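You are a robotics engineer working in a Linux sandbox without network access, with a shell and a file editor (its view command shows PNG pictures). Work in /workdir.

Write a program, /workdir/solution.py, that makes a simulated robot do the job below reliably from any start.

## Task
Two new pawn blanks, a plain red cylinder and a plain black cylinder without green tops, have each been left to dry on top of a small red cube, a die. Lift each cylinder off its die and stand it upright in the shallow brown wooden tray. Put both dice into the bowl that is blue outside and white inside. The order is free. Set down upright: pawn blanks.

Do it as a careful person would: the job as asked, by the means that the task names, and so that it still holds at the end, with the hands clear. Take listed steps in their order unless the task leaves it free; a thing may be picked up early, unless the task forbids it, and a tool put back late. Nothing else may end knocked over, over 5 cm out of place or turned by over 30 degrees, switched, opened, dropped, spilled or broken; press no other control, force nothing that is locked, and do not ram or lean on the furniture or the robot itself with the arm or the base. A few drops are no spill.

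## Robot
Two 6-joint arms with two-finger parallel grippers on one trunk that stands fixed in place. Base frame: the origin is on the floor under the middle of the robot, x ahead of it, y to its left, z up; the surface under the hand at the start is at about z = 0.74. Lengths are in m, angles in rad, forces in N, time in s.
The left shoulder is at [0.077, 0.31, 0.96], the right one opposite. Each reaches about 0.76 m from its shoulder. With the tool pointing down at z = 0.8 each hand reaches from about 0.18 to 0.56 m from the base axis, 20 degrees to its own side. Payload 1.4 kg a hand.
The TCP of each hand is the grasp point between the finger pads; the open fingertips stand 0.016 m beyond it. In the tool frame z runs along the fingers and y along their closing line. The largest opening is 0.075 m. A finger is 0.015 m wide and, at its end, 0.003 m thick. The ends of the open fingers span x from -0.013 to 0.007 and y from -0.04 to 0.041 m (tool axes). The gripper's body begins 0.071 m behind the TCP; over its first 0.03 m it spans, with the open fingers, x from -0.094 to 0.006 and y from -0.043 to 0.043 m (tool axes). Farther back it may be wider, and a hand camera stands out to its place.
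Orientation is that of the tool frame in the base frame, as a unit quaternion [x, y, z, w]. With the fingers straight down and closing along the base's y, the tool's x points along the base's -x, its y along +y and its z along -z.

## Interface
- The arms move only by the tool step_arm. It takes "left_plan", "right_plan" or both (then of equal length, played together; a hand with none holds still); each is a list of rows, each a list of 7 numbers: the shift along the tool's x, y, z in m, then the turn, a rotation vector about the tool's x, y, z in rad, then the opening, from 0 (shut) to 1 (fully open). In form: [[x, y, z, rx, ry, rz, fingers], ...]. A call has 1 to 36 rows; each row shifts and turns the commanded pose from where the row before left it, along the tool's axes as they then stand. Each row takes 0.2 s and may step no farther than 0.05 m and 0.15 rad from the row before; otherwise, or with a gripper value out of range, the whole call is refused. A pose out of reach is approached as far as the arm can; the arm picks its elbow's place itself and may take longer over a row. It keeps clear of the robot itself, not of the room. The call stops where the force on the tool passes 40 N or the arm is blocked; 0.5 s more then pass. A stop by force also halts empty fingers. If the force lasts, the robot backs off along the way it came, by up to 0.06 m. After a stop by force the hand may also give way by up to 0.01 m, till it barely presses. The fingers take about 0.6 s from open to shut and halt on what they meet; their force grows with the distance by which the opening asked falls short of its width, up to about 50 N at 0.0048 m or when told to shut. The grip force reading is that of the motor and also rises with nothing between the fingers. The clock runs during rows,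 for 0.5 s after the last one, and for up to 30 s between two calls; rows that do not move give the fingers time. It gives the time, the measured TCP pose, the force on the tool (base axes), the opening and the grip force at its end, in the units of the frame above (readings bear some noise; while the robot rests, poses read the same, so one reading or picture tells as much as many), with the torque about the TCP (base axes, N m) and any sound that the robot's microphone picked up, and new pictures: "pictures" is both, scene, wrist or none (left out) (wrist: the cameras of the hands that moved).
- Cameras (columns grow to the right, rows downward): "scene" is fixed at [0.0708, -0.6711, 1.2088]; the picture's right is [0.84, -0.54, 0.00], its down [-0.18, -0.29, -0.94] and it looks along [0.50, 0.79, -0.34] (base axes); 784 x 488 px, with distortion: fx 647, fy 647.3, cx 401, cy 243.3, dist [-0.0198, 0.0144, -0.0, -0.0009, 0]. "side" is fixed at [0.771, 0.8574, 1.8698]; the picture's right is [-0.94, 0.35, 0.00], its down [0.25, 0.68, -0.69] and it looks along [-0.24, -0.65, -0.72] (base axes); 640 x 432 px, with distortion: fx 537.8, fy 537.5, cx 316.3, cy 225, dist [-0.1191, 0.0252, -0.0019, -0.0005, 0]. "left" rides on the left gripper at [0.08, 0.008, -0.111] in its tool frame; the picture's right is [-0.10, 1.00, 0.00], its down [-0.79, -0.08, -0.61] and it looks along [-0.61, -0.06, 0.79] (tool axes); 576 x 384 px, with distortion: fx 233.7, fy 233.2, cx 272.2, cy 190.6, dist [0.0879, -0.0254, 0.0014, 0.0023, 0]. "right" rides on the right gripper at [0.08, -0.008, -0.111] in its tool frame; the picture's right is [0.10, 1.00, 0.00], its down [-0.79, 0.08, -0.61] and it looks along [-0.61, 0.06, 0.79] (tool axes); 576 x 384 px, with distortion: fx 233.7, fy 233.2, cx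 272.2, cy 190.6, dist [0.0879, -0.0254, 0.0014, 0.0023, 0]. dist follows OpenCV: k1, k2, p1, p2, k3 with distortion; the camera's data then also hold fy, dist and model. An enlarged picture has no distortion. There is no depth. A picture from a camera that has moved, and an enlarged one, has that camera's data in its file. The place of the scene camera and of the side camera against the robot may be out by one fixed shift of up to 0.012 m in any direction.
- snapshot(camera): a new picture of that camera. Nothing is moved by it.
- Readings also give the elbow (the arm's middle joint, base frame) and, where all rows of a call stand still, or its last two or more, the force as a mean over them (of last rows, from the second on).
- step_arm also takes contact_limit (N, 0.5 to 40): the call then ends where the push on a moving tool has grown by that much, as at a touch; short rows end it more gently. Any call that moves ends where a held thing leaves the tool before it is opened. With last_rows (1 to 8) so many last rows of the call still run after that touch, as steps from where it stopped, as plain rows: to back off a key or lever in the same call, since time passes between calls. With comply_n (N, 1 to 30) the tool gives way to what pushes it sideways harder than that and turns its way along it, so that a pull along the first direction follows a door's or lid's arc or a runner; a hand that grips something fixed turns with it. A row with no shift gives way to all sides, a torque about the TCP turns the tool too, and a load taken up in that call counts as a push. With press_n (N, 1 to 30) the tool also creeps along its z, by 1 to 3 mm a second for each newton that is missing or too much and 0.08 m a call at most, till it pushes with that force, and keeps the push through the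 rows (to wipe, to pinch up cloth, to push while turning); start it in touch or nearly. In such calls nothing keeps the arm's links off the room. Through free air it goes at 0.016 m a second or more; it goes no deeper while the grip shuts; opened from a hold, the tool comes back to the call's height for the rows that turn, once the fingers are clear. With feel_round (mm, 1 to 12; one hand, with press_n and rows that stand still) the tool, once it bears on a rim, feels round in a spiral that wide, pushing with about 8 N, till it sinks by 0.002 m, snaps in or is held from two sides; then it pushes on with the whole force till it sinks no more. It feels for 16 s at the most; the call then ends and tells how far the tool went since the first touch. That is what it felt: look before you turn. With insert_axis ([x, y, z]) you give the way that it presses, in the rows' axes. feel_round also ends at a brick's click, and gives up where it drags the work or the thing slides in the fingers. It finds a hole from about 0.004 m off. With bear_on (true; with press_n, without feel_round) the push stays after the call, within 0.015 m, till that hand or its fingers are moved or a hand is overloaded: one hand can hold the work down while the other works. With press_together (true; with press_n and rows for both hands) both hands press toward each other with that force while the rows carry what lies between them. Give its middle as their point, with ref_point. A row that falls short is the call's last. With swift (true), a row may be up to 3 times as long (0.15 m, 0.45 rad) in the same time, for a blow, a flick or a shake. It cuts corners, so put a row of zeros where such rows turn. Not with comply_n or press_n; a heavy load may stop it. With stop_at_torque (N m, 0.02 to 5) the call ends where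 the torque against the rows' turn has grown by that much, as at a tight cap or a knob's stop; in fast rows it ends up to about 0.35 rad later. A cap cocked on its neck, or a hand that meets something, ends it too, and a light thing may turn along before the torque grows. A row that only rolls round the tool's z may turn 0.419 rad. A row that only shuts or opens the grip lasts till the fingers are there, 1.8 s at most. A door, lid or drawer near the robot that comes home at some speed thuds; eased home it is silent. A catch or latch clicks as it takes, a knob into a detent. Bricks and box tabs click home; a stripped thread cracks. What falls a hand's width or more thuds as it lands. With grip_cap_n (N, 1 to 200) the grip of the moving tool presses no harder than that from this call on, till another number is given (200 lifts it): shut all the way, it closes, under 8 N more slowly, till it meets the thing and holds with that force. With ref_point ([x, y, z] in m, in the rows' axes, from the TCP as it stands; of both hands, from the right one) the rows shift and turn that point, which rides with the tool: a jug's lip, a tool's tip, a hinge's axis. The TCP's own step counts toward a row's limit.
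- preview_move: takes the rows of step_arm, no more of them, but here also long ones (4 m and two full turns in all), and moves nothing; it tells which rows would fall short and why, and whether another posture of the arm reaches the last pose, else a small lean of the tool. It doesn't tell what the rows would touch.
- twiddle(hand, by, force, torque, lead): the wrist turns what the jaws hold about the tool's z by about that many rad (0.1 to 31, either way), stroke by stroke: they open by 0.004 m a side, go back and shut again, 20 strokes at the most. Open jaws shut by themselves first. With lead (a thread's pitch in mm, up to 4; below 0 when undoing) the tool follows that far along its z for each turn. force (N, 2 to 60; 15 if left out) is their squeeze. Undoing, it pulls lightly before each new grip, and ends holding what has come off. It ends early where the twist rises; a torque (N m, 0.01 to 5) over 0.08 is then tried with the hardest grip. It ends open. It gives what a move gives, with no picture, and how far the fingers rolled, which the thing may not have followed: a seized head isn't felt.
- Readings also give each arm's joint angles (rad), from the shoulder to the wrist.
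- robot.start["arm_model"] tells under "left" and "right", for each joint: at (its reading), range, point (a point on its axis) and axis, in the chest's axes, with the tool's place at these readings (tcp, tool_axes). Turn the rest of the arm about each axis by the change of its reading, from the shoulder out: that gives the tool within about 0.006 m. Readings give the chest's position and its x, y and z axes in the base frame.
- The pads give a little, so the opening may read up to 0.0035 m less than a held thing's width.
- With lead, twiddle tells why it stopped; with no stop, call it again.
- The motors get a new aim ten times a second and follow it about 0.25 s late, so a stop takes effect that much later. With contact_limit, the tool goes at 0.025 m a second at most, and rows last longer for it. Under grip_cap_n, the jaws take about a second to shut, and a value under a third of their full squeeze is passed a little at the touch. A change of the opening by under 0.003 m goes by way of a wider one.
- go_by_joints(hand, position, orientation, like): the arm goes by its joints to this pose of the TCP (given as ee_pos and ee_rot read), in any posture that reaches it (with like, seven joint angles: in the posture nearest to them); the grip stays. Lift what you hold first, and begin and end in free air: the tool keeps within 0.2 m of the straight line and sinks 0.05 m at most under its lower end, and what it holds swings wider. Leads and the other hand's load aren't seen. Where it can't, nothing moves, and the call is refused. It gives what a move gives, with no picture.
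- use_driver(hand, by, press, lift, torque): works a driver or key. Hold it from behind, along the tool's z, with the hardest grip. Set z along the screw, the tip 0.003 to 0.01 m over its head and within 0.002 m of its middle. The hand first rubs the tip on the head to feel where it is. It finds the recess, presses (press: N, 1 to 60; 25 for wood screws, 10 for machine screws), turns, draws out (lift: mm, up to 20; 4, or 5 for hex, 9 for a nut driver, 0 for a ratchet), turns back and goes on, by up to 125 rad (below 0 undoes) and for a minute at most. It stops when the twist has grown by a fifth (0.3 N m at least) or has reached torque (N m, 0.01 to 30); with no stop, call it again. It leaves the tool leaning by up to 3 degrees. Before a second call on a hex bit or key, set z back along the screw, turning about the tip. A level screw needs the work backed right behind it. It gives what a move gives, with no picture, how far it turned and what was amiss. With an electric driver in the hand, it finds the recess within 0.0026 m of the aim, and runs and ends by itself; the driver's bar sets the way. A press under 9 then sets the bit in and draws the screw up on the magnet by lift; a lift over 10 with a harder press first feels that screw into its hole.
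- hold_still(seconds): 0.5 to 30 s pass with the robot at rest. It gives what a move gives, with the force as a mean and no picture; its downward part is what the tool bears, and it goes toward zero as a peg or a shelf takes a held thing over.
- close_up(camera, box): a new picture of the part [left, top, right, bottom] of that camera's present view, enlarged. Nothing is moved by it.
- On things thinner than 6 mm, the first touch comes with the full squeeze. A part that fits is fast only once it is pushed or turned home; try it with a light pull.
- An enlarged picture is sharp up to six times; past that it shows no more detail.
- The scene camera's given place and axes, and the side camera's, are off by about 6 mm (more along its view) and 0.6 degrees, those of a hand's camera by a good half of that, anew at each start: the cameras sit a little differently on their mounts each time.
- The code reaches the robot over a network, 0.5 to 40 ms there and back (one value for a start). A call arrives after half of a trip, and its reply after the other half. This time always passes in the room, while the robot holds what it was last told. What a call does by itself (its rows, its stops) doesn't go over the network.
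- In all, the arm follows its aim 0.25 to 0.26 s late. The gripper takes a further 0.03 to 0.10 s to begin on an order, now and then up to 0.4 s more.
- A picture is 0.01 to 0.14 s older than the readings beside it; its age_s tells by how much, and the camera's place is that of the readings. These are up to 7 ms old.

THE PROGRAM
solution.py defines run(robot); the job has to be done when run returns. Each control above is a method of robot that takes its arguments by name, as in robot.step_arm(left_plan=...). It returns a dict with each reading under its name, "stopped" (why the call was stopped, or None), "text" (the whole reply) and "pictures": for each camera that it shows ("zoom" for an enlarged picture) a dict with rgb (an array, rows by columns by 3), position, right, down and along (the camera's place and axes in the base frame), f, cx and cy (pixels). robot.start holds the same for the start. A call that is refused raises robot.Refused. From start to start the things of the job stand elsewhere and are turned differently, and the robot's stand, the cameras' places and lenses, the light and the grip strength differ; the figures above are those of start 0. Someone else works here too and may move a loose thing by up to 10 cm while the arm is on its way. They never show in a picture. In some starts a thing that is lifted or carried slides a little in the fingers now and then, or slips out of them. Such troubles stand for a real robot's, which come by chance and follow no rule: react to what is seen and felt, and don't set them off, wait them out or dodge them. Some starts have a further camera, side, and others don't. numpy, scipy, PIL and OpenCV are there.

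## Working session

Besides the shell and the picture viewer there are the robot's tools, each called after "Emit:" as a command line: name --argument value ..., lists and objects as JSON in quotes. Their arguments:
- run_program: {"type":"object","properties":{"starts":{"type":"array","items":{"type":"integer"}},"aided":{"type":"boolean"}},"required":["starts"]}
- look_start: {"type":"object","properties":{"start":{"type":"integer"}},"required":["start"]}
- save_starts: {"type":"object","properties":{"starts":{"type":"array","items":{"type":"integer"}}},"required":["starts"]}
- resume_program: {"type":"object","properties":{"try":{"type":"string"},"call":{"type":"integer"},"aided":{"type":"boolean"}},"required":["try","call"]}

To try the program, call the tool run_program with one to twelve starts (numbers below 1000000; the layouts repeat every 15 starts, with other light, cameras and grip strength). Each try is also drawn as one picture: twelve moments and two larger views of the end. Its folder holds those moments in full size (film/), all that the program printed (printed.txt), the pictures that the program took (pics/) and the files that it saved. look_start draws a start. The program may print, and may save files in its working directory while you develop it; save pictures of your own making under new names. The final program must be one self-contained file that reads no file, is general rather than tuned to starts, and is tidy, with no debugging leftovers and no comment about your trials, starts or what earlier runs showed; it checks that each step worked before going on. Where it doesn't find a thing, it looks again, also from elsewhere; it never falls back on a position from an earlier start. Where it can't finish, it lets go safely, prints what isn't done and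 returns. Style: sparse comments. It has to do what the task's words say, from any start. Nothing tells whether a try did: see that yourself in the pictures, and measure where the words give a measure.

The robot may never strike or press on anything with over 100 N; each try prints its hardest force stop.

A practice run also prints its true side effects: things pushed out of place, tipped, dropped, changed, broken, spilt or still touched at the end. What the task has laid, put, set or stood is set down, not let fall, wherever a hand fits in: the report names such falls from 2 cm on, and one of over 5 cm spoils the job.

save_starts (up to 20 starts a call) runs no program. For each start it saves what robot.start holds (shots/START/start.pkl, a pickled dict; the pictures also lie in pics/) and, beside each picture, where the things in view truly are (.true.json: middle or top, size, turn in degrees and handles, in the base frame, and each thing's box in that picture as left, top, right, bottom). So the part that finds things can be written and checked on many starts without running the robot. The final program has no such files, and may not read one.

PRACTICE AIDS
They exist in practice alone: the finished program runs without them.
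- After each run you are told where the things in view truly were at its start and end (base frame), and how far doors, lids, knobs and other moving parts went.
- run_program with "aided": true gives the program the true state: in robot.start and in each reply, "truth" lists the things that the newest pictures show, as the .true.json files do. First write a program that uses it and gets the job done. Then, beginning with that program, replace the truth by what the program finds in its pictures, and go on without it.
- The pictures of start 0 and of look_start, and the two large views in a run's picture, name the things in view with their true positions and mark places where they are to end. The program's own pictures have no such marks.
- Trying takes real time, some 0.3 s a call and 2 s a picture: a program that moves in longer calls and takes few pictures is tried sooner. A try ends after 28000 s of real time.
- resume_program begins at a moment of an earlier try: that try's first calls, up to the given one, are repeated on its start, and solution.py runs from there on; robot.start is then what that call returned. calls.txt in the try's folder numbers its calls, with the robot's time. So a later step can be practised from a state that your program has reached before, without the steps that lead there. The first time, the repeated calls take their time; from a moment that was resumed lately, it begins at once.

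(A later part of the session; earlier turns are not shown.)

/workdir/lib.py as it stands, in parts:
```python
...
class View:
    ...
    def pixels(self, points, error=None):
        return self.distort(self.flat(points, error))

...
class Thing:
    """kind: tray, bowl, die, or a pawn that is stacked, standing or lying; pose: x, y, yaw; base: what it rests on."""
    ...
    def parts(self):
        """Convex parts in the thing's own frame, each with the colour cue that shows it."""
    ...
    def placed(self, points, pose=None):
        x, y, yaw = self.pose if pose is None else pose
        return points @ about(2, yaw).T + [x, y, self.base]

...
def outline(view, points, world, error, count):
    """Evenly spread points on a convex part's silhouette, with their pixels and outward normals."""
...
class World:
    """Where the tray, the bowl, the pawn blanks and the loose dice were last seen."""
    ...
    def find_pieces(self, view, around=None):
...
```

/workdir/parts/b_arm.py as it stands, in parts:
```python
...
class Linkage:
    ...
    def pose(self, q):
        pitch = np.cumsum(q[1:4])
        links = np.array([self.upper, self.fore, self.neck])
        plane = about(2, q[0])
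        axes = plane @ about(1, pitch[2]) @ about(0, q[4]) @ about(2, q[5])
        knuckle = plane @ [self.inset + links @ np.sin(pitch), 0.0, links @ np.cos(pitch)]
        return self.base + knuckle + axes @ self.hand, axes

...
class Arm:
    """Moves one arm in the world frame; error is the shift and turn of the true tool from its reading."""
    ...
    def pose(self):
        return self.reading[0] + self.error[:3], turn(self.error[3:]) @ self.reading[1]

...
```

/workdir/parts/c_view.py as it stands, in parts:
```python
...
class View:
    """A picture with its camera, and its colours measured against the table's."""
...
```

```bash
cd /workdir && cat parts/c_view.py parts/d_fit.py
```

```text
def ramp(value, low, high):
    return np.clip((value - low) / (high - low), 0, 1)


def hull(points):
    return cv2.convexHull(points.astype(np.float32), returnPoints=False)[:, 0]


class View:
    """A picture with its camera, and its colours measured against the table's."""

    def __init__(self, picture, arm=None, whole=None):
        self.arm = arm
        self.rgb = cv2.GaussianBlur(picture["rgb"].astype(np.float32), (0, 0), 0.8)
        self.size = np.array(self.rgb.shape[1::-1])
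        self.place, self.axes = camera_of(picture)
        self.focal = np.array([picture["f"], picture.get("fy", picture["f"])])
        self.centre = np.array([picture["cx"], picture["cy"]])
        self.dist = np.array(picture.get("dist", np.zeros(5)), float)
        self.tool = arm.reading if arm else (self.place, np.eye(3))
        self.width = arm.width if arm else 0.0
        self.mount = arm.mount if arm else np.zeros(3)
        self.error = arm.error if arm else np.zeros(6)
        self.covariance = arm.covariance if arm else np.diag(np.array([0.008] * 3 + [0.6 * DEG] * 3) ** 2)
        logs = np.log(self.rgb + 8)
        tones = np.dstack([logs[..., 0] - logs[..., 1], logs[..., 1] - logs[..., 2], logs.max(axis=2)])
        self.table = self.table_tone(tones) if whole is None else whole.table
        warm, yellow, light = np.moveaxis(tones - self.table.astype(np.float32), 2, 0)
        light = np.exp(light)
        wood = ramp(warm, -0.11, -0.06) * ramp(warm, 0.5, 0.36) * ramp(yellow, -0.22, -0.12) * ramp(light, 0.22, 0.32)
        red = ramp(warm, 0.4, 0.7)
        black = ramp(light, 0.3, 0.2) * (1 - red)
        blue = ramp(yellow, -0.45, -0.65) * ramp(warm, -0.2, -0.35)
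        white = ramp(yellow, -0.1, -0.19) * ramp(warm, -0.03, -0.09) * ramp(light, 0.35, 0.5)
        other = (1 - wood) * ramp(light, 0.75, 0.55) * (1 - blue)
        reddish = 0.65 * ramp(warm, 0.07, 0.22) + 0.35 * red
        self.cues = {
            "red": np.maximum(reddish, 0.7 * other) * (1 - black * ramp(warm, 0.3, 0.15)),
            "black": np.maximum(black, 0.7 * other * ramp(warm, 0.3, 0.1)),
            "tray": ramp(warm, 0.02, 0.12) * ramp(warm, 0.6, 0.4) * ramp(light, 0.2, 0.3) * ramp(yellow, -0.35, -0.25),
            "bowl": np.maximum(blue, white),
        }
        self.masks = {"red": red > 0.5, "black": black > 0.5, "blue": blue > 0.5, "white": white > 0.5, "wood": wood > 0.5}
        self.hand = self.hidden()

    def learn(self, error, covariance):
        self.error, self.covariance = error, covariance
        if self.arm:
            self.arm.error, self.arm.covariance = error, covariance

    def cue(self, name, scale):
        """The red cue comes with the pips of a die closed over."""
        if name != "red":
            return self.cues[name]
        radius = min(int(0.0017 * scale + 0.5), 12)
        if radius not in self.cues:
            self.cues[radius] = cv2.morphologyEx(self.cues[name].astype(np.float32), cv2.MORPH_CLOSE, disc(radius))
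        return self.cues[radius]

    def table_tone(self, tones):
        grid = np.stack(np.meshgrid(np.linspace(0.25, 0.8, 40), np.linspace(-0.4, 0.4, 50), TABLE), -1).reshape(-1, 3)
        pixels = self.pixels(grid)
        pixels = pixels[self.inside(pixels)].astype(int)
        found = tones[pixels[:, 1], pixels[:, 0]]
        found = found[(np.abs(found[:, 0] - 0.17) < 0.15) & (np.abs(found[:, 1] - 0.32) < 0.2) & (found[:, 2] > 4.4)]
        if len(found) < 20:
            return np.array([0.17, 0.29, 5.3])
        found = found[found[:, 0] < np.percentile(found[:, 0], 25) + 0.05]
        return np.median(found, axis=0)

    def camera(self, error=None):
        error = self.error if error is None else error
        tcp, axes = self.tool
        spin = turn(error[3:])
        return tcp + error[:3] + spin @ (self.place + axes @ self.mount - tcp), self.axes @ spin.T

    def flat(self, points, error=None):
        place, axes = self.camera(error)
        seen = (np.atleast_2d(points) - place) @ axes.T
        return seen[:, :2] / np.maximum(seen[:, 2:], 0.005)

    def distort(self, flat):
        k1, k2, p1, p2, _ = self.dist
        x, y = flat.T
        r = np.minimum(x * x + y * y, 2.5)
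        gain = 1 + k1 * r + k2 * r * r
        bent = np.stack([x * gain + 2 * p1 * x * y + p2 * (r + 2 * x * x), y * gain + p1 * (r + 2 * y * y) + 2 * p2 * x * y], 1)
        return bent * self.focal + self.centre

    def pixels(self, points, error=None):
        return self.distort(self.flat(points, error))

    def rays(self, pixels):
        pixels = np.atleast_2d(pixels)
        flat = (pixels - self.centre) / self.focal
        for _ in range(8):
            flat = flat + (pixels - self.distort(flat)) / self.focal
        return np.c_[flat, np.ones(len(flat))] @ self.camera()[1]

    def on_plane(self, pixels, height):
        place, rays = self.camera()[0], self.rays(pixels)
        return place + rays * ((height - place[2]) / np.minimum(rays[:, 2], -0.02))[:, None]

    def scale(self, point):
        place, axes = self.camera()
        return self.focal[0] / max((point - place) @ axes[2], 0.02)

    def inside(self, pixels, margin=2):
        return ((pixels >= margin) & (pixels <= self.size - 1 - margin)).all(axis=-1)

    def from_tool(self, points):
        tcp, axes = self.tool
        return tcp + self.error[:3] + np.asarray(points) @ (turn(self.error[3:]) @ axes).T

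    def silhouette(self, points, error=None):
        flat = self.flat(points, error)
        corners = flat[hull(flat)]
        steps = np.linspace(0, 1, 6, endpoint=False)[:, None, None]
        line = (corners + steps * (np.roll(corners, -1, 0) - corners)).swapaxes(0, 1).reshape(-1, 2)
        mask = np.zeros(self.rgb.shape[:2], np.uint8)
        cv2.fillPoly(mask, [np.clip(self.distort(line) * 8, -8e4, 8e4).round().astype(np.int32)], 1, shift=3)
        return mask > 0

    def hidden(self):
        """Pixels that the hand itself covers."""
        mask = np.zeros(self.rgb.shape[:2], bool)
        if self.arm:
            for side in (-1, 1):
                for pair in zip(FINGER, FINGER[1:]):
                    box = [(x, side * (self.width / 2 + y), z) for z, front, back, thick in pair
                           for x in (front, back + 0.001) for y in (-0.0005, thick + 0.0015)]
                    mask |= self.silhouette(self.from_tool(box))
            mask |= self.silhouette(self.from_tool([(x, y, z) for x in (-0.094, 0.012) for y in (-0.06, 0.06) for z in (-0.055, -0.11)]))
        return mask

    def fingertips(self):
        """Where the two fingertips show, or None if the background hides one."""
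        found = []
        for side in (-1, 1):
            tip = FINGERTIP * [1, side, 1] + [0, side * self.width / 2, 0]
            here, ahead = self.pixels(self.from_tool([tip, tip + [0.0008, 0, 0.0006]]))
            span = np.arange(-110, 111) / 10
            across = (ahead - here) @ [[0, 1], [-1, 0]]
            grid = here - span[:, None, None] * (ahead - here) + span[None, :, None] * across
            light = sample(self.rgb.max(axis=2), grid)
            dim, bright = np.percentile(light, [2, 60])
            dark = light < (dim + bright) / 2
            count, labels, stats, _ = cv2.connectedComponentsWithStats(dark.astype(np.uint8))
            if count < 2 or not self.inside(grid).all():
                return None
            best = 1 + np.argmax(stats[1:, 4])
            top = stats[best, 1]
            if not 0 < top < 180 or top + stats[best, 3] < len(span):
                return None
            near, far = (np.nonzero(labels[top + depth] == best)[0] for depth in (12, 35))
            if not (15 < len(near) < 50 and len(near) <= len(far) < 75) or near[0] == 0 or near[-1] == len(span) - 1:
                return None
            found.append((tip, here - span[top] * (ahead - here) + span[near].mean() * across))
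        return found


def sample(image, pixels):
    pixels = pixels.astype(np.float32)
    return cv2.remap(image.astype(np.float32, copy=False), pixels[..., 0], pixels[..., 1], cv2.INTER_LINEAR, borderMode=cv2.BORDER_REPLICATE)


def rings(profile, count=48):
    angles = np.linspace(0, 2 * np.pi, count, endpoint=False)
    return np.array([(r * np.cos(a), r * np.sin(a), z) for r, z in profile for a in angles])


def subdivide(line, count):
    steps = np.arange((len(line) - 1) * count + 1) / count
    return np.stack([np.interp(steps, np.arange(len(line)), column) for column in np.transpose(line)], 1)


def rounded_box(half, radius):
    ball = rings([(radius * np.cos(a), radius * np.sin(a)) for a in np.array([-90, -55, -20, 20, 55, 90]) * DEG], 12)
    ball = ball @ about(2, 15 * DEG)
    return ball + np.sign(ball.round(9)) * (np.array(half) - radius)


DIE_POINTS = rounded_box([DIE / 2] * 3, 0.0017)
PAWN_POINTS = rings([(PAWN_RADIUS, -PAWN_LENGTH / 2), (PAWN_RADIUS, PAWN_LENGTH / 2)])
TRAY_POINTS = rounded_box([*TRAY_HALF, TRAY_HEIGHT / 2], 0.003) + [0, 0, TRAY_HEIGHT / 2]
BOWL_POINTS = rings(BOWL_OUTSIDE)
BOWL_WALL = subdivide(np.array(BOWL_OUTSIDE[:-1]) + [-0.002, 0.001], 6)


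class Thing:
    """kind: tray, bowl, die, or a pawn that is stacked, standing or lying; pose: x, y, yaw; base: what it rests on."""

    def __init__(self, kind, pose, colour="red", base=TABLE):
        self.kind, self.colour, self.base = kind, colour, base
        self.pose = np.array(pose, float)
        self.small = kind not in ("tray", "bowl")
        self.quality = 0.0
        self.sighting = None

    @property
    def foot(self):
        return np.array([self.pose[0], self.pose[1], self.base])

    @property
    def pawn(self):
        return self.small and self.kind != "die"

    def __str__(self):
        return f"{self.colour} pawn blank" if self.pawn else self.kind

    def gap(self, point):
        return np.linalg.norm(self.pose[:2] - point[:2])

    def local(self, points):
        return (points - self.foot) @ about(2, self.pose[2])

    def holds(self, point):
        """Whether this tray or bowl has the point within its walls."""
        if self.kind == "bowl":
            return self.gap(point) < 0.05
        return bool((np.abs(self.local(point)[:2]) < TRAY_HALF - TRAY_WALL).all())

    def distance(self, points):
        """From each point to the thing's surface."""
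        local = self.local(points)
        radius, height = np.hypot(local[:, 0], local[:, 1]), local[:, 2]
        if self.kind == "bowl":
            return np.hypot(radius[:, None] - BOWL_WALL[:, 0], height[:, None] - BOWL_WALL[:, 1]).min(axis=1) - 0.002
        if self.kind == "tray":
            out = np.abs(local[:, :2]) - TRAY_HALF + TRAY_WALL / 2
            aside = np.abs(np.linalg.norm(np.maximum(out, 0), axis=1) + np.minimum(out.max(axis=1), 0)) - TRAY_WALL / 2
            over = height - TRAY_HEIGHT
        elif self.kind == "lying":
            aside, over = np.abs(local[:, 0]) - PAWN_LENGTH / 2, np.hypot(local[:, 1], height - PAWN_RADIUS) - PAWN_RADIUS
        else:
            aside = radius - (PAWN_RADIUS if self.kind == "standing" else 0.0105)
            over = height - {"die": DIE, "standing": PAWN_LENGTH, "stacked": DIE + PAWN_LENGTH}[self.kind]
        return np.hypot(np.maximum(aside, 0), np.maximum(over, 0)) + np.minimum(np.maximum(aside, over), 0)

    def parts(self):
        """Convex parts in the thing's own frame, each with the colour cue that shows it."""
        die = (DIE_POINTS + [0, 0, DIE / 2], "red")
        return {
            "tray": [(TRAY_POINTS, "tray")],
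            "bowl": [(BOWL_POINTS, "bowl")],
            "die": [die],
            "stacked": [(PAWN_POINTS + [0, 0, DIE + PAWN_LENGTH / 2], self.colour), die],
            "standing": [(PAWN_POINTS + [0, 0, PAWN_LENGTH / 2], self.colour)],
            "lying": [(PAWN_POINTS[:, ::-1] + [0, 0, PAWN_RADIUS], self.colour)],
        }[self.kind]

    def placed(self, points, pose=None):
        x, y, yaw = self.pose if pose is None else pose
        return points @ about(2, yaw).T + [x, y, self.base]

    def points(self):
        return self.placed(np.vstack([points for points, _ in self.parts()]))


def outline(view, points, world, error, count):
    """Evenly spread points on a convex part's silhouette, with their pixels and outward normals."""
    flat = view.flat(world, error)
    order = hull(flat)
    after = np.roll(order, -1)
    lengths = np.linalg.norm(flat[after] - flat[order], axis=1) + 1e-12
    ends = np.cumsum(lengths)
    along = (np.arange(count) + 0.5) / count * ends[-1]
    edge = np.searchsorted(ends, along)
    share = (1 - (ends[edge] - along) / lengths[edge])[:, None]
    first, second = order[edge], after[edge]
    spots = world[first] + share * (world[second] - world[first])
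    pixels = view.pixels(spots, error)
    tangents = view.pixels(spots + 0.01 * (world[second] - world[first]), error) - pixels
    normals = tangents[:, ::-1] * [1, -1] / (np.linalg.norm(tangents, axis=1, keepdims=True) + 1e-12)
    normals *= np.sign(((pixels - pixels.mean(axis=0)) * normals).sum(axis=1, keepdims=True))
    return points[first] + share * (points[second] - points[first]), pixels, normals


def edge_offsets(view, cue, pixels, normals, reach):
    """How far out along each normal the cue ends, and how clearly."""
    steps = np.arange(-int(reach) - 4, int(reach) + 4.1, 0.5)
    line = pixels[:, None] + steps[None, :, None] * normals[:, None]
    shown = sample(cue, line)
    drop = (shown[:, :-12] + shown[:, 2:-10] + shown[:, 4:-8] - shown[:, 8:-4] - shown[:, 10:-2] - shown[:, 12:]) / 3
    steps = steps[6:-6]
    best = np.argmax(drop * (1 - 0.45 * (steps / (reach + 1)) ** 2), axis=1)
    colours = sample(view.rgb, line)
    change = np.linalg.norm(colours[:, 8:-4] - colours[:, 4:-8], axis=2)
    change *= np.abs(np.arange(len(steps)) - best[:, None]) <= 4
    change = np.maximum(change - 0.6 * change.max(axis=1, keepdims=True), 0) + 1e-9 * (steps == steps[best][:, None])
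    return change @ steps / change.sum(axis=1), drop[np.arange(len(best)), best]


def disc(radius):
    return cv2.getStructuringElement(cv2.MORPH_ELLIPSE, (2 * int(radius) + 1,) * 2)


def fit(view, parts, place, start, mean, prior, reach, slop):
    """Fit place(points, x) to the picture's edges; x ends with the camera's error.

    Returns x, its covariance and the share of the visible outline that lies on an edge.
    """
    x, stiffness = start.copy(), np.linalg.inv(prior)
    scale = view.scale(place(parts[0][0], x).mean(axis=0))
    noise = np.hypot(0.4, slop * scale)
    for wide in [w for w in reach * 0.7 ** np.arange(12) if w > 2 + noise] + [2 + noise] * 3:
        found, covered, total = [], view.hand, 0
        for points, cue in parts:
            world = place(points, x)
            spots, pixels, normals = outline(view, points, world, x[-6:], 90)
            column, row = np.clip(pixels + 1.5 * normals, 0, view.size - 1).round().astype(int).T
            free = view.inside(pixels, 4) & ~covered[row, column]
            if len(parts) > 1 and not found:
                covered = covered | view.silhouette(world, x[-6:])
                if cue == parts[1][1]:
                    free &= ~view.silhouette(place(parts[1][0], x), x[-6:])[row, column]
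            offsets, clear = edge_offsets(view, view.cue(cue, scale), pixels, normals, wide)
            keep = free & (clear > 0.22)
            total += free.sum()
            found.append((spots[keep], pixels[keep] + offsets[keep, None] * normals[keep], normals[keep]))
        spots, edges, normals = (np.vstack(column) for column in zip(*found))
        if len(spots) < 10:
            return start, prior, 0.0

        def misses(x):
            return ((view.pixels(place(spots, x), x[-6:]) - edges) * normals).sum(axis=1)

        miss = misses(x)
        slope = np.stack([(misses(x + 1e-5 * unit) - miss) / 1e-5 for unit in np.eye(len(x))], 1)
        step, spread = np.zeros(len(x)), max(noise, wide / 3 - 0.3)
        for _ in range(3):
            weights = 1 / (1 + ((miss + slope @ step) / (1.5 * spread)) ** 2) / (8 * spread**2)
            covariance = np.linalg.inv(stiffness + slope.T @ (weights[:, None] * slope))
            step = covariance @ (stiffness @ (mean - x) - slope.T @ (weights * miss))
        x = x + step
    return x, covariance, np.exp(-0.5 * (misses(x) / (0.3 + 1.5 * noise)) ** 2).sum() / max(total, 45)
```

```bash
cd /workdir && cat parts/e_world.py an9.py an5.py; cat parts/x_aided1.py
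```

```text
def blobs(view, mask, height, smallest, largest):
    """Patches of the mask that lie in the work area and have a fitting size in square metres."""
    count, labels, stats, middles = cv2.connectedComponentsWithStats(mask.astype(np.uint8))
    for label in np.nonzero(stats[1:, 4] >= 8)[0] + 1:
        spot = view.on_plane(middles[label], height)[0]
        if 0.15 < spot[0] < 0.88 and abs(spot[1]) < 0.5 and smallest < stats[label, 4] / view.scale(spot) ** 2 < largest:
            yield labels == label, middles[label], spot


def centroid(mask):
    moments = cv2.moments(mask.astype(np.uint8))
    return np.array([moments["m10"], moments["m01"]]) / max(moments["m00"], 1)


def grown(mask, radius):
    return cv2.dilate(mask.astype(np.uint8), disc(radius)) > 0


def share(mask, region):
    return (mask & region).sum() / max(region.sum(), 1)


class World:
    """Where the tray, the bowl, the pawn blanks and the loose dice were last seen."""

    def __init__(self):
        self.tray = self.bowl = None
        self.pieces = []

    @property
    def things(self):
        return [thing for thing in (self.tray, self.bowl, *self.pieces) if thing]

    def floor(self, point):
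        if self.tray and self.tray.holds(point):
            return TABLE + TRAY_FLOOR
        if self.bowl and self.bowl.holds(point):
            return TABLE + BOWL_FLOOR + 0.6 * max(self.bowl.gap(point) - 0.025, 0)
        return TABLE

    def in_place(self, piece):
        if piece.pawn:
            return piece.kind == "standing" and self.tray.holds(piece.foot)
        return self.bowl.holds(piece.foot)

    def match(self, view, thing, reach, known=None):
        """Fit the thing from its present pose; known is where it was seen before, if it has stayed there."""
        anchored = known is not None and known.gap(thing.foot) < 0.025
        mean = np.r_[known.pose[:2] if anchored else thing.pose[:2], thing.pose[2], view.error]
        prior = np.zeros((9, 9))
        prior[:3, :3] = np.diag([0.005 if anchored else 0.05] * 2 + [0.6]) ** 2
        prior[3:, 3:] = view.covariance
        x, covariance, met = fit(view, thing.parts(), lambda points, x: thing.placed(points, x[:3]),
                                 np.r_[thing.pose, view.error], mean, prior, reach, 0.00015 if thing.small else 0.0007)
        strain = (x - mean)[3:] @ np.linalg.solve(view.covariance, (x - mean)[3:])
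        thing.pose, thing.sighting = x[:3], (x[3:], covariance[3:, 3:])
        thing.quality = met * np.exp(-max(strain - 6, 0) / 40)
        return thing

    def find_container(self, view, kind):
        known = getattr(self, kind)
        height = TABLE + (0.013 if kind == "tray" else 0.055)
        mask = (view.cues[kind] > 0.6) & ~view.hand
        mask = cv2.morphologyEx(mask.astype(np.uint8), cv2.MORPH_OPEN, disc(1))
        guesses = [known.pose] if known else []
        for blob, middle, spot in blobs(view, mask, height, 0.0015, 0.035):
            if kind == "bowl" and share(view.masks["blue"], blob) < 0.01:
                continue
            rim = np.argwhere(blob & grown(~blob, 1))[:, ::-1]
            (x, y), sides, angle = cv2.minAreaRect(view.on_plane(rim, height)[:, :2].astype(np.float32))
            yaw = angle * DEG + (sides[0] < sides[1]) * np.pi / 2
            guesses += [(x, y, yaw + extra * DEG) for extra in ((0, 35, -35, 90) if kind == "tray" else (0,))]
        fits = []
        for pose in guesses:
            thing = Thing(kind, pose)
            self.match(view, thing, min(0.03 * view.scale(thing.foot), 50), known)
            body = view.silhouette(thing.points(), thing.sighting[0]) & ~view.hand
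            ring = grown(body, 6) & ~grown(body, 2) & ~view.hand
            thing.quality *= min(1, 1.25 * share(mask > 0, body)) * min(1, 1.3 * share(mask == 0, ring))
            if kind == "bowl" and share(view.masks["blue"], body) < 0.01:
                thing.quality = 0
            fits.append(thing)
        best = max(fits, key=lambda thing: thing.quality, default=None)
        if best is None or best.quality < 0.55:
            return None
        view.learn(*best.sighting)
        if known:
            for piece in self.pieces:
                if known.holds(piece.foot):
                    change = wrap(best.pose[2] - known.pose[2], np.pi) if kind == "tray" else 0.0
                    piece.pose = np.r_[best.pose[:2] + (about(2, change) @ (piece.foot - known.foot))[:2], piece.pose[2] + change]
        setattr(self, kind, best)
        return best

    def guesses(self, view, colour, blob, middle):
        """Each way a piece could make this patch of colour."""
        options = [(kind, colour) for kind in ("stacked", "standing", "lying")]
        for kind, shade in options + ([("die", "red"), ("stacked", "black")] if colour == "red" else []):
            for yaw in {"standing": (0,), "lying": range(0, 180, 20)}.get(kind, (0, 30, 60)):
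                thing = Thing(kind, [0, 0, yaw * DEG], shade)
                points = np.vstack([points for points, cue in thing.parts() if cue == colour])
                height = (points[:, 2].min() + points[:, 2].max()) / 2
                for _ in range(2):
                    thing.pose[:2] = view.on_plane(middle, thing.base + height)[0, :2]
                    thing.base = self.floor(thing.foot)
                shown = view.silhouette(thing.placed(points)) & ~view.hand
                overlap = (shown & blob).sum() / (shown | blob).sum()
                if overlap > 0.35:
                    yield overlap, thing

    def find_pieces(self, view, around=None):
        found = []
        for colour in ("red", "black"):
            mask = view.masks[colour] & ~view.hand
            for blob, middle, spot in blobs(view, mask, TABLE + 0.018, 0.00005, 0.0014):
                scale = view.scale(spot)
                if around is not None and np.linalg.norm(spot[:2] - around[0][:2]) > around[1]:
                    continue
                blob = cv2.morphologyEx(blob.astype(np.uint8), cv2.MORPH_CLOSE, disc(min(0.002 * scale, 12))) > 0
                tried = []
                for _, thing in sorted(self.guesses(view, colour, blob, centroid(blob)), key=lambda guess: -guess[0]):
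                    if tried.count((thing.kind, thing.colour)) < (2 if thing.kind == "lying" else 3):
                        tried.append((thing.kind, thing.colour))
                        found.append(self.judge(view, thing, scale))
        chosen = []
        for thing in sorted(found, key=lambda thing: -thing.quality):
            body = view.silhouette(thing.points(), thing.sighting[0])
            if thing.quality > 0.42 and all(share(taken, body) < 0.4 and share(body, taken) < 0.4 for _, taken in chosen):
                chosen.append((thing, body))
        return [thing for thing, _ in chosen]

    def judge(self, view, thing, scale):
        """Fit a guess, and rate it by its edges, its colours and the plain ground around it."""
        known = self.same_as(thing)
        self.match(view, thing, max(0.0035 * scale, 3), known if known and known.kind == thing.kind else None)
        body = np.zeros_like(view.hand)
        for points, colour in thing.parts():
            part = view.silhouette(thing.placed(points), thing.sighting[0]) & ~body
            body |= part
            thing.quality *= min(1, 1.8 * share(view.masks[colour], part & ~view.hand)) * (1 - share(
                view.masks["black" if colour == "red" else "red"], part & ~view.hand)) ** 0.5
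        ring = grown(body, min(0.003 * scale + 2, 15)) & ~grown(body, 0.0004 * scale + 1) & ~view.hand
        plain = view.masks["wood"] | (view.masks["white"] & bool(self.bowl and self.bowl.holds(thing.foot)))
        thing.quality *= (1 - share(view.masks["red"] | view.masks["black"], ring)) ** 2 * min(1, 0.25 + share(plain, ring))
        thing.quality *= 1.0 if known and known.kind == thing.kind else 0.96
        return thing

    def same_as(self, thing):
        """The known piece that a sighting most likely shows."""
        like = [piece for piece in self.pieces if (piece.pawn, piece.colour) == (thing.pawn, thing.colour)]
        return min(like, key=lambda piece: piece.gap(thing.foot), default=None)

    def note(self, view, sightings):
        """Enter the sightings; returns the known pieces that they confirm or add."""
        seen = []
        for thing in sightings:
            known = self.same_as(thing)
            room = self.dice() < 2
            if known is None or not thing.pawn and room and (known in seen or known.gap(thing.foot) > 0.04):
                if thing.pawn or room:
                    self.pieces.append(thing)
                    seen.append(thing)
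            elif known not in seen and known.gap(thing.foot) < 0.14:
                vars(known).update(vars(thing))
                seen.append(known)
        return seen

    def dice(self):
        return sum(piece.kind in ("die", "stacked") for piece in self.pieces)

    def scan(self, view):
        containers = [self.find_container(view, kind) for kind in ("bowl", "tray")]
        return [thing for thing in containers if thing] + self.note(view, self.find_pieces(view))

import pickle,numpy as np,cv2,sys,time,json
from lib import *
from an5 import mount
from types import SimpleNamespace as NS
np.set_printoptions(precision=0,suppress=True,linewidth=200,floatmode='fixed',sign=' ')
def desc(t,T):
    nm={'tray':'piece tray','bowl':'bowl','die':'dice'}.get(t.kind,'pawn blank')
    c=[np.array(x.get('centre',x.get('top')))[:2] for x in T if x['name']==nm]
    e=min(np.linalg.norm(p-t.pose[:2]) for p in c)*1e3 if c else -1
    return f"{t.kind[:5]}{'-'+t.colour[0] if t.pawn else ''} {t.quality:.2f}/{e:.0f}"
if __name__=='__main__':
 for s in range(0,40,2):
    d=pickle.load(open(f'shots/{s}/start.pkl','rb'))
    T=[t for c in d['pictures'] for t in json.load(open(f'shots/{s}/pics/000_{c}.true.json'))['things']]
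    o=f'{s:2d}'
    for cam in('scene','right'):
        A=Arm(NS(start=d),cam) if cam=='right' else None;t0=time.time()
        v=View(d['pictures'][cam],A);W=World()
        got=[W.find_container(v,k) for k in('bowl','tray')]+W.find_pieces(v)
        o+=f' || {time.time()-t0:.1f}s '+', '.join(desc(t,T) if t else '-' for t in got)
    print(o)
import pickle,numpy as np,cv2
from lib import *
from types import SimpleNamespace as NS
from scipy.optimize import least_squares
from PIL import Image
np.set_printoptions(precision=2,suppress=True,linewidth=200)
def mount(v):
    f=v.fingertips()
    if f is None: return None
    P=v.from_tool([a for a,_ in f]);U=np.array([b for _,b in f])
    def res(m): v.mount=m;return (v.pixels(P)-U).ravel()
    r=least_squares(res,np.zeros(3));v.mount=r.x;return np.r_[r.x*1e3,np.abs(r.fun).max()/v.scale(P[0])*1e3]
if __name__=='__main__':
  ims=[]
  for s in (0,6,10):
    L=pickle.load(open(f'runs/004_start{s}/log.pkl','rb'))
    for side in('left','right'):
      o=[]
      for e in L:
        if e['side']!=side or e['tag'] not in('tips','cyl_at','die_at','survey'): continue
        A=NS(reading=e['read'],width=e['width'],error=np.zeros(6),mount=np.zeros(3))
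        w=View(e['pic'],A);v=View(e['zoom'],A,w) if 'zoom' in e else w
        m=mount(v);o.append(f"{e['tag']} {m}")
        if s==6 and len(ims)<4 and m is not None:
            w.mount=v.mount;im=e['pic']['rgb'].copy();im=(255*(im/255.)**.6).astype(np.uint8);h=w.hidden();im[h^(cv2.erode(h.astype(np.uint8),None)>0)]=(0,255,0);ims.append(im)
      print(s,side,*o)
  Image.fromarray(np.vstack([np.hstack(ims[:2]),np.hstack(ims[2:])])).save('v/a.png')
  M=[]
  for s in range(20):
    d=pickle.load(open(f'shots/{s}/start.pkl','rb'))
    for side in('left','right'):
        A=Arm(NS(start=d),side);M.append(mount(View(d['pictures'][side],A)))
  print(sum(m is None for m in M));M=np.array([m for m in M if m is not None]);print(M.mean(0),M.std(0),M.max(0),M.min(0))
import pickle
np.set_printoptions(precision=4,suppress=True,linewidth=160)
LOG=[]
def projc(c,P):
    R=np.array([c['right'],c['down'],c['along']]);X=R@(P-c['position'])
    x=X[:2]/X[2];r=x@x;k=c.get('dist',[0,0]);x=x*(1+k[0]*r+k[1]*r*r)
    return x*c['f']+[c['cx'],c['cy']]
def run(robot):
    T={}
    def upd(o):
        for n in {t['name'] for t in o['truth']}:
            T[n]=[t for t in o['truth'] if t['name']==n]
    upd(robot.start);T0=dict(T)
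    arms={s:Arm(robot,s) for s in('left','right')}
    def shot(A,tag,P=None,zoom=3,cam=None):
        o=robot.snapshot(camera=cam or A.side);c=o['pictures'][cam or A.side]
        e=dict(tag=tag,side=A.side,pic=c,read=A.reading,width=A.width,truth=o['truth'],q=A.joints)
        if P is not None:
            u=projc(c,np.array(P));h=np.array([288,192])/zoom;u=np.clip(u,h,[576,384]-h)
            z=robot.close_up(camera=A.side,box=[int(v) for v in(*(u-h),*(u+h))]);e['zoom']=z['pictures']['zoom']
        LOG.append(e);return o
    def say(A,tag,p):print(tag,A.side,'err mm',(A.pose[0]-p)*1e3,'w',A.width,'bias',(A.bias*1e3).round(),A.stopped)
    def park(A):
        sg=1 if A.side=='left' else -1
        A.move((np.array([.3,sg*.46,1.0]),tool_axes(sg*.3,0.05)),pace=.045,opening=.075)
    def survey(A):
        sg=1 if A.side=='left' else -1
        A.move((np.array([.39,sg*.06,1.03]),tool_axes(-sg*.15,12*DEG)),pace=.04,opening=.075);shot(A,'survey')
    for A in arms.values():shot(A,'tips',A.pose[0]+A.pose[1]@[0,0,.012])
    L,R=arms['left'],arms['right']
    park(R);survey(L)
    tray=[t for t in T0['piece tray'] if 'top' in t][0];tc=np.array(tray['top']);ty=tray['yaw']*DEG
    cyls=sorted([np.array(t['centre']) for t in T0['pawn blank']],key=lambda p:-p[1])
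    spots=sorted([tc+s*.03*level(ty) for s in(1,-1)],key=lambda p:-np.linalg.norm((p-L.links.base)[:2]))
    def tilt_for(A,pts,heads=None):
        for t in range(28,50):
            if all(A.spare(p,tool_axes(A.links.bearing(p) if heads is None else heads,t*DEG))>.006 for p in pts):break
        return t*DEG
    for c,s in zip(cyls,spots):
        A=L;t=tilt_for(A,[c,s+[0,0,.03]]);print('tilt',t/DEG)
        Rp=tool_axes(A.links.bearing(c),t)
        p=c-Rp@[0,0,.004];p[2]=.7605-(Rp@[.006,0,.016])[2]
        A.move((p+[0,0,.12],Rp),(p+[0,0,.05],Rp),opening=.05);say(A,'hover',p+[0,0,.05]);shot(A,'cyl_hover',c-[0,0,.008],2.5)
        A.move((p+[0,0,.004],Rp),pace=.012);say(A,'near',p+[0,0,.004])
        for i in range(4):
            if np.linalg.norm(A.pose[0]-p)<.0012:break
            A.move((p,Rp));say(A,'  servo',p)
        shot(A,'cyl_at',c-[0,0,.008],2.5)
        A.fingers(.035,.026,.02);A.fingers(0);say(A,'shut',p)
        A.move((p+[0,0,.045],Rp),pace=.015);say(A,'lift',p+[0,0,.045]);shot(A,'cyl_held',A.pose[0]-[0,0,.006],3)
        Rs=tool_axes(A.links.bearing(s),t);q=s+Rs@Rp.T@(p-c)+[0,0,.0145]
        A.move((p+[0,0,.08],Rp),(q+[0,0,.08]-.02*level(A.links.bearing(s)),Rs),(q+[0,0,.045],Rs),pace=.025);say(A,'over',q+[0,0,.045])
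        shot(A,'tray_hover',tc,1.4)
        A.move((q+[0,0,.008],Rs),pace=.01);say(A,'low',q+[0,0,.008]);shot(A,'tray_low',A.pose[0]-[0,0,.006],3)
        for dz in(.004,.001,-.002,-.005):
            A.move((q+[0,0,dz],Rs));say(A,f'  down {dz}',q+[0,0,dz])
        A.fingers(.02,.026,.034,.034);say(A,'open',q)
        A.move((q+[0,0,.05]-.01*level(A.links.bearing(s)),Rs),pace=.012);shot(A,'placed',s+[0,0,.0145],2.5)
        A.move((q+[0,0,.11]-.04*level(A.links.bearing(s)),Rs))
    park(L);survey(R);A=R
    bc=np.array(T0['bowl'][0]['centre'])
    for c,off in zip(cyls,(.012,-.012)):
        c=c.copy();c[2]=.748
        h=A.links.bearing(c);face=h-wrap(h,np.pi/2);h=face+np.clip(h-face,-15*DEG,15*DEG)
        t=tilt_for(A,[c+[0,0,.02]],h);print('tilt',t/DEG,'head',h/DEG);Rp=tool_axes(h,t)
        p=c-Rp@[0,0,.010];p[2]=.7425-(Rp@[.006,0,.016])[2]
        A.move((p+[0,0,.13]-.03*level(h),Rp),(p+[0,0,.045],Rp),opening=.05);say(A,'hover',p+[0,0,.045]);shot(A,'die_hover',c,3)
        A.move((p+[0,0,.004],Rp),pace=.012);say(A,'near',p+[0,0,.004])
        for i in range(4):
            if np.linalg.norm(A.pose[0]-p)<.0012:break
            A.move((p,Rp));say(A,'  servo',p)
        shot(A,'die_at',c,3)
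        A.fingers(.035,.026,.02);A.fingers(0);say(A,'shut',p)
        A.move((p+[0,0,.045],Rp),pace=.015);say(A,'lift',p+[0,0,.045]);shot(A,'die_held',A.pose[0]-[0,0,.006],3)
        h=A.links.bearing(bc);s=bc+off*level(h);s[2]=.751+.008+.005
        t=tilt_for(A,[s+[0,0,.02]]);Rs=tool_axes(h,t);q=s+Rs@Rp.T@(p-c);print('tilt',t/DEG)
        A.move((p+[0,0,.11]-.02*level(h),Rp),(q+[0,0,.1]-.05*level(h),Rs),pace=.025);say(A,'over',q+[0,0,.1]-.05*level(h))
        shot(A,'bowl_hover',bc,1.4)
        A.move((q+[0,0,.04]-.01*level(h),Rs),(q,Rs),pace=.012);say(A,'low',q);shot(A,'bowl_low')
        A.fingers(.02,.028,.028);say(A,'open',q)
        A.move((q+[0,0,.04]-.01*level(h),Rs),(q+[0,0,.12]-.05*level(h),Rs),pace=.02);shot(A,'bowl_after')
    survey(R)
    shot(R,'end',cam='scene')
    pickle.dump(LOG,open('log.pkl','wb'))
```

```bash
cd /workdir && cat parts/a_head.py parts/b_arm.py parts/c_view.py parts/d_fit.py parts/e_world.py > lib.py && cat an8.py showlog.py && cat > dbg1.py <<'E'
import pickle,numpy as np,cv2,sys,time,json
from lib import *
from types import SimpleNamespace as NS
s=int(sys.argv[1]);cam=sys.argv[2]
d=pickle.load(open(f'shots/{s}/start.pkl','rb'))
A=Arm(NS(start=d),cam) if cam in('left','right') else None
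v=View(d['pictures'][cam],A);W=World()
oj=W.judge
def j(view,thing,scale):
    p0=thing.pose.copy()
    r=oj(view,thing,scale);print(thing.kind,thing.colour,p0.round(3),thing.pose.round(3),round(thing.quality,2),'scale',round(scale));return r
W.judge=j
print([(t.kind,t.colour) for t in W.find_pieces(v)])
E
python3 dbg1.py 0 right
```

```text
import pickle,numpy as np,cv2,sys,time,json
import lib
from lib import *
from an5 import mount
from types import SimpleNamespace as NS
from PIL import Image
np.set_printoptions(precision=1,suppress=True,linewidth=200,floatmode='fixed',sign=' ')
def draw(v,t,err):
    im=v.rgb.astype(np.uint8).copy()
    for p,_ in t.parts():
        _,px,_=outline(v,p,t.placed(p),err,120)
        for u in px:
            if v.inside(u): im[int(u[1]+.5),int(u[0]+.5)]=(0,255,0)
    return im
if __name__=='__main__':
 ims=[];SH=[]
 for s in (0,6,10):
    L=pickle.load(open(f'runs/004_start{s}/log.pkl','rb'));mt={};err={'left':np.zeros(6),'right':np.zeros(6)}
    T=[t for c in('scene','side','left') for t in json.load(open(f'shots/{s}/pics/000_{c}.true.json'))['things']]
    cy=sorted({tuple(t['centre']) for t in T if t['name']=='pawn blank'},key=lambda p:-p[1]);n={'cyl':0,'die':0}
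    for i,e in enumerate(L):
        A=NS(reading=e['read'],width=e['width'],error=err[e['side']],mount=mt.get(e['side'],np.zeros(3)))
        if e['tag']=='end': continue
        w=View(e['pic'],A);v=View(e['zoom'],A,w) if 'zoom' in e else w
        tag=e['tag']
        if tag=='tips': mt[e['side']]=mount(v)[:3]/1e3;continue
        if tag[:3] in n and tag[4:] in('hover','at'):
            k=n[tag[:3]]//2;n[tag[:3]]+=1
            t=Thing('stacked' if tag[:3]=='cyl' else 'die',[*cy[k][:2],0],['red','black'][k] if tag[:3]=='cyl' else 'red')
            if tag[:3]=='die':
                tt=min([x for x in e['truth'] if x['name']=='dice'],key=lambda x:np.linalg.norm(np.array(x['centre'])-cy[k]));t.pose[:]=*tt['centre'][:2],tt['yaw']*DEG
        elif tag in('tray_hover','survey'):
            tt=[x for x in e['truth'] if 'top' in x][0];t=Thing('tray',[*tt['top'][:2],tt['yaw']*DEG])
        elif tag=='bowl_hover':
            tt=[x for x in e['truth'] if x['name']=='bowl'][0];t=Thing('bowl',[*tt['centre'][:2],0])
        else: continue
        prior=np.diag(np.array([.0004,.0004,.3*DEG]+[.007]*3+([4*DEG]*3 if tag=='survey' else [1*DEG]*3))**2);t0=time.time()
        m=np.r_[t.pose,0,0,0,A.error[3:]];st=np.r_[t.pose,A.error]
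        if t.small:
            msk=(v.masks["red"]|(v.masks["black"]&~v.hand if t.colour=="black" else False))
            c,lab,stats,cen=cv2.connectedComponentsWithStats(msk.astype(np.uint8));P=t.points().mean(0) if t.kind=='die' else t.foot+[0,0,.0225]
            u=v.pixels(P)[0];j=min([j for j in range(1,c) if stats[j,4]>100],key=lambda j:np.linalg.norm(cen[j]-u))
            st[3:6]+=(np.r_[cen[j]-u,0]/-v.scale(P))@v.camera()[1]
        x,c,met=fit(v,t.parts(),lambda p,x:t.placed(p,x[:3]),st,m,prior,14 if t.small else 50 if tag!='survey' else 25,.00015 if t.small else .0007)
        t.pose=x[:3];sd=np.sqrt(np.diag(c))
        if met>.5: err[e['side']]=x[3:]
        o=''
        if t.kind=='stacked':
            def pl(p,y):
                p=p.copy();cyl=np.abs(np.hypot(p[:,0],p[:,1])-PAWN_RADIUS)<5e-5;cyl&=p[:,2]>DIE-1e-6
                p[cyl,:2]*=1+y[0];p[cyl,2]+=(p[cyl,2]-DIE)*y[1];return t.placed(p,y[2:5])
            pr=np.zeros((11,11));pr[2:,2:]=prior;pr[0,0]=pr[1,1]=.05**2
            y,_,m2=fit(v,t.parts(),pl,np.r_[0,0,x],np.r_[0,0,m],pr,4,.00015);o=f'D {18*(1+y[0]):.2f} L {29*(1+y[1]):.2f} {m2:.2f}'
        print(s,f'{i:2d} {tag:11s}{e["side"]:6s} d',x[3:6]*1e3,'w',x[6:]/DEG,f'met {met:.2f}',o)
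        if t.small and (s==0 or t.kind=='die'):
            u=v.pixels(t.points().mean(0),x[3:])[0].astype(int);ims.append(cv2.resize(cv2.getRectSubPix(draw(v,t,x[3:]),(160,220),(int(u[0]),int(u[1]))),(240,330)))
 Image.fromarray(np.vstack([np.hstack(ims[:8]),np.hstack(ims[8:])])).save('v/a.png')
import pickle,sys,numpy as np,cv2
from PIL import Image
L=pickle.load(open(sys.argv[1]+'/log.pkl','rb'))
ims=[]
for a in sys.argv[2:]:
    e=L[int(a.rstrip('z'))];im=(e['zoom'] if a.endswith('z') else e['pic'])['rgb'].copy()
    im=cv2.resize(im,(480,320),interpolation=cv2.INTER_AREA);cv2.putText(im,a+' '+e['tag'],(5,20),0,0.6,(0,255,255),2);ims.append(im)
while len(ims)%4: ims.append(ims[0]*0)
Image.fromarray(np.vstack([np.hstack(ims[i:i+4]) for i in range(0,len(ims),4)])).save('v/a.png')
if len(sys.argv)<4: print([(i,e['tag']) for i,e in enumerate(L)])
standing red [0.433 0.044 0.   ] [0.435 0.036 0.109] 0.69 scale 549
lying red [0.437 0.048 0.698] [0.421 0.031 0.721] 0.73 scale 549
lying red [0.437 0.048 0.349] [0.421 0.031 0.717] 0.73 scale 549
stacked red [0.428 0.04  0.524] [0.447 0.048 0.294] 0.27 scale 549
die red [0.437 0.048 1.047] [0.423 0.024 0.81 ] 0.47 scale 549
stacked black [0.437 0.048 1.047] [0.431 0.034 0.978] 0.0 scale 549
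die red [0.437 0.048 0.524] [0.417 0.031 0.657] 0.48 scale 549
stacked black [0.437 0.048 0.524] [0.424 0.042 0.539] 0.0 scale 549
stacked red [0.428 0.04  1.047] [0.449 0.05  1.289] 0.31 scale 549
die red [0.437 0.048 0.   ] [0.43  0.042 0.589] 0.51 scale 549
stacked black [0.437 0.048 0.   ] [0.423 0.041 0.552] 0.0 scale 549
stacked red [0.428 0.04  0.   ] [ 0.45   0.052 -0.158] 0.31 scale 549
standing black [ 0.428 -0.109  0.   ] [ 0.437 -0.108 -0.12 ] 0.73 scale 566
stacked black [ 0.418 -0.111  0.   ] [ 0.437 -0.114  0.102] 0.0 scale 566
stacked black [ 0.418 -0.111  0.524] [ 0.437 -0.113  0.128] 0.0 scale 566
stacked black [ 0.418 -0.111  1.047] [ 0.437 -0.11   1.453] 0.0 scale 566
lying black [ 0.431 -0.108  0.349] [ 0.462 -0.097  0.254] 0.69 scale 566
lying black [ 0.431 -0.108  0.698] [ 0.462 -0.097  0.263] 0.69 scale 566
[('lying', 'red'), ('standing', 'black')]
```

```bash
cd /workdir && cat > dbg2.py <<'E'
import pickle,numpy as np,cv2,sys,time,json
from lib import *
from types import SimpleNamespace as NS
from PIL import Image
ims=[]
for s in (0,2,4,6):
  d=pickle.load(open(f'shots/{s}/start.pkl','rb'))
  T=[t for c in d['pictures'] for t in json.load(open(f'shots/{s}/pics/000_{c}.true.json'))['things']]
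  cy=sorted({tuple(t['centre']) for t in T if t['name']=='pawn blank'},key=lambda p:-p[1])
  row=[]
  for cam in('right','scene'):
    A=Arm(NS(start=d),cam) if cam in('left','right') else None
    v=View(d['pictures'][cam],A)
    for c in cy:
        u=v.pixels(np.array(c))[0]
        im=cv2.getRectSubPix(d['pictures'][cam]['rgb'],(60,60),(int(u[0]),int(u[1])))
        im=cv2.resize(im,(300,300),interpolation=cv2.INTER_NEAREST)
        t=Thing('stacked',[c[0],c[1],0])
        for p,_ in t.parts():
            _,px,_=outline(v,p,t.placed(p),v.error,60)
            for w in px:
                q=((w-u.astype(int)+29.5+.5)*5).astype(int);cv2.circle(im,(int(q[0]),int(q[1])),1,(0,255,0),-1)
        row.append(im)
  ims.append(np.hstack(row))
Image.fromarray(np.vstack(ims)).save('v/a.png')
E
python3 dbg2.py
```

```text
(no output)
```

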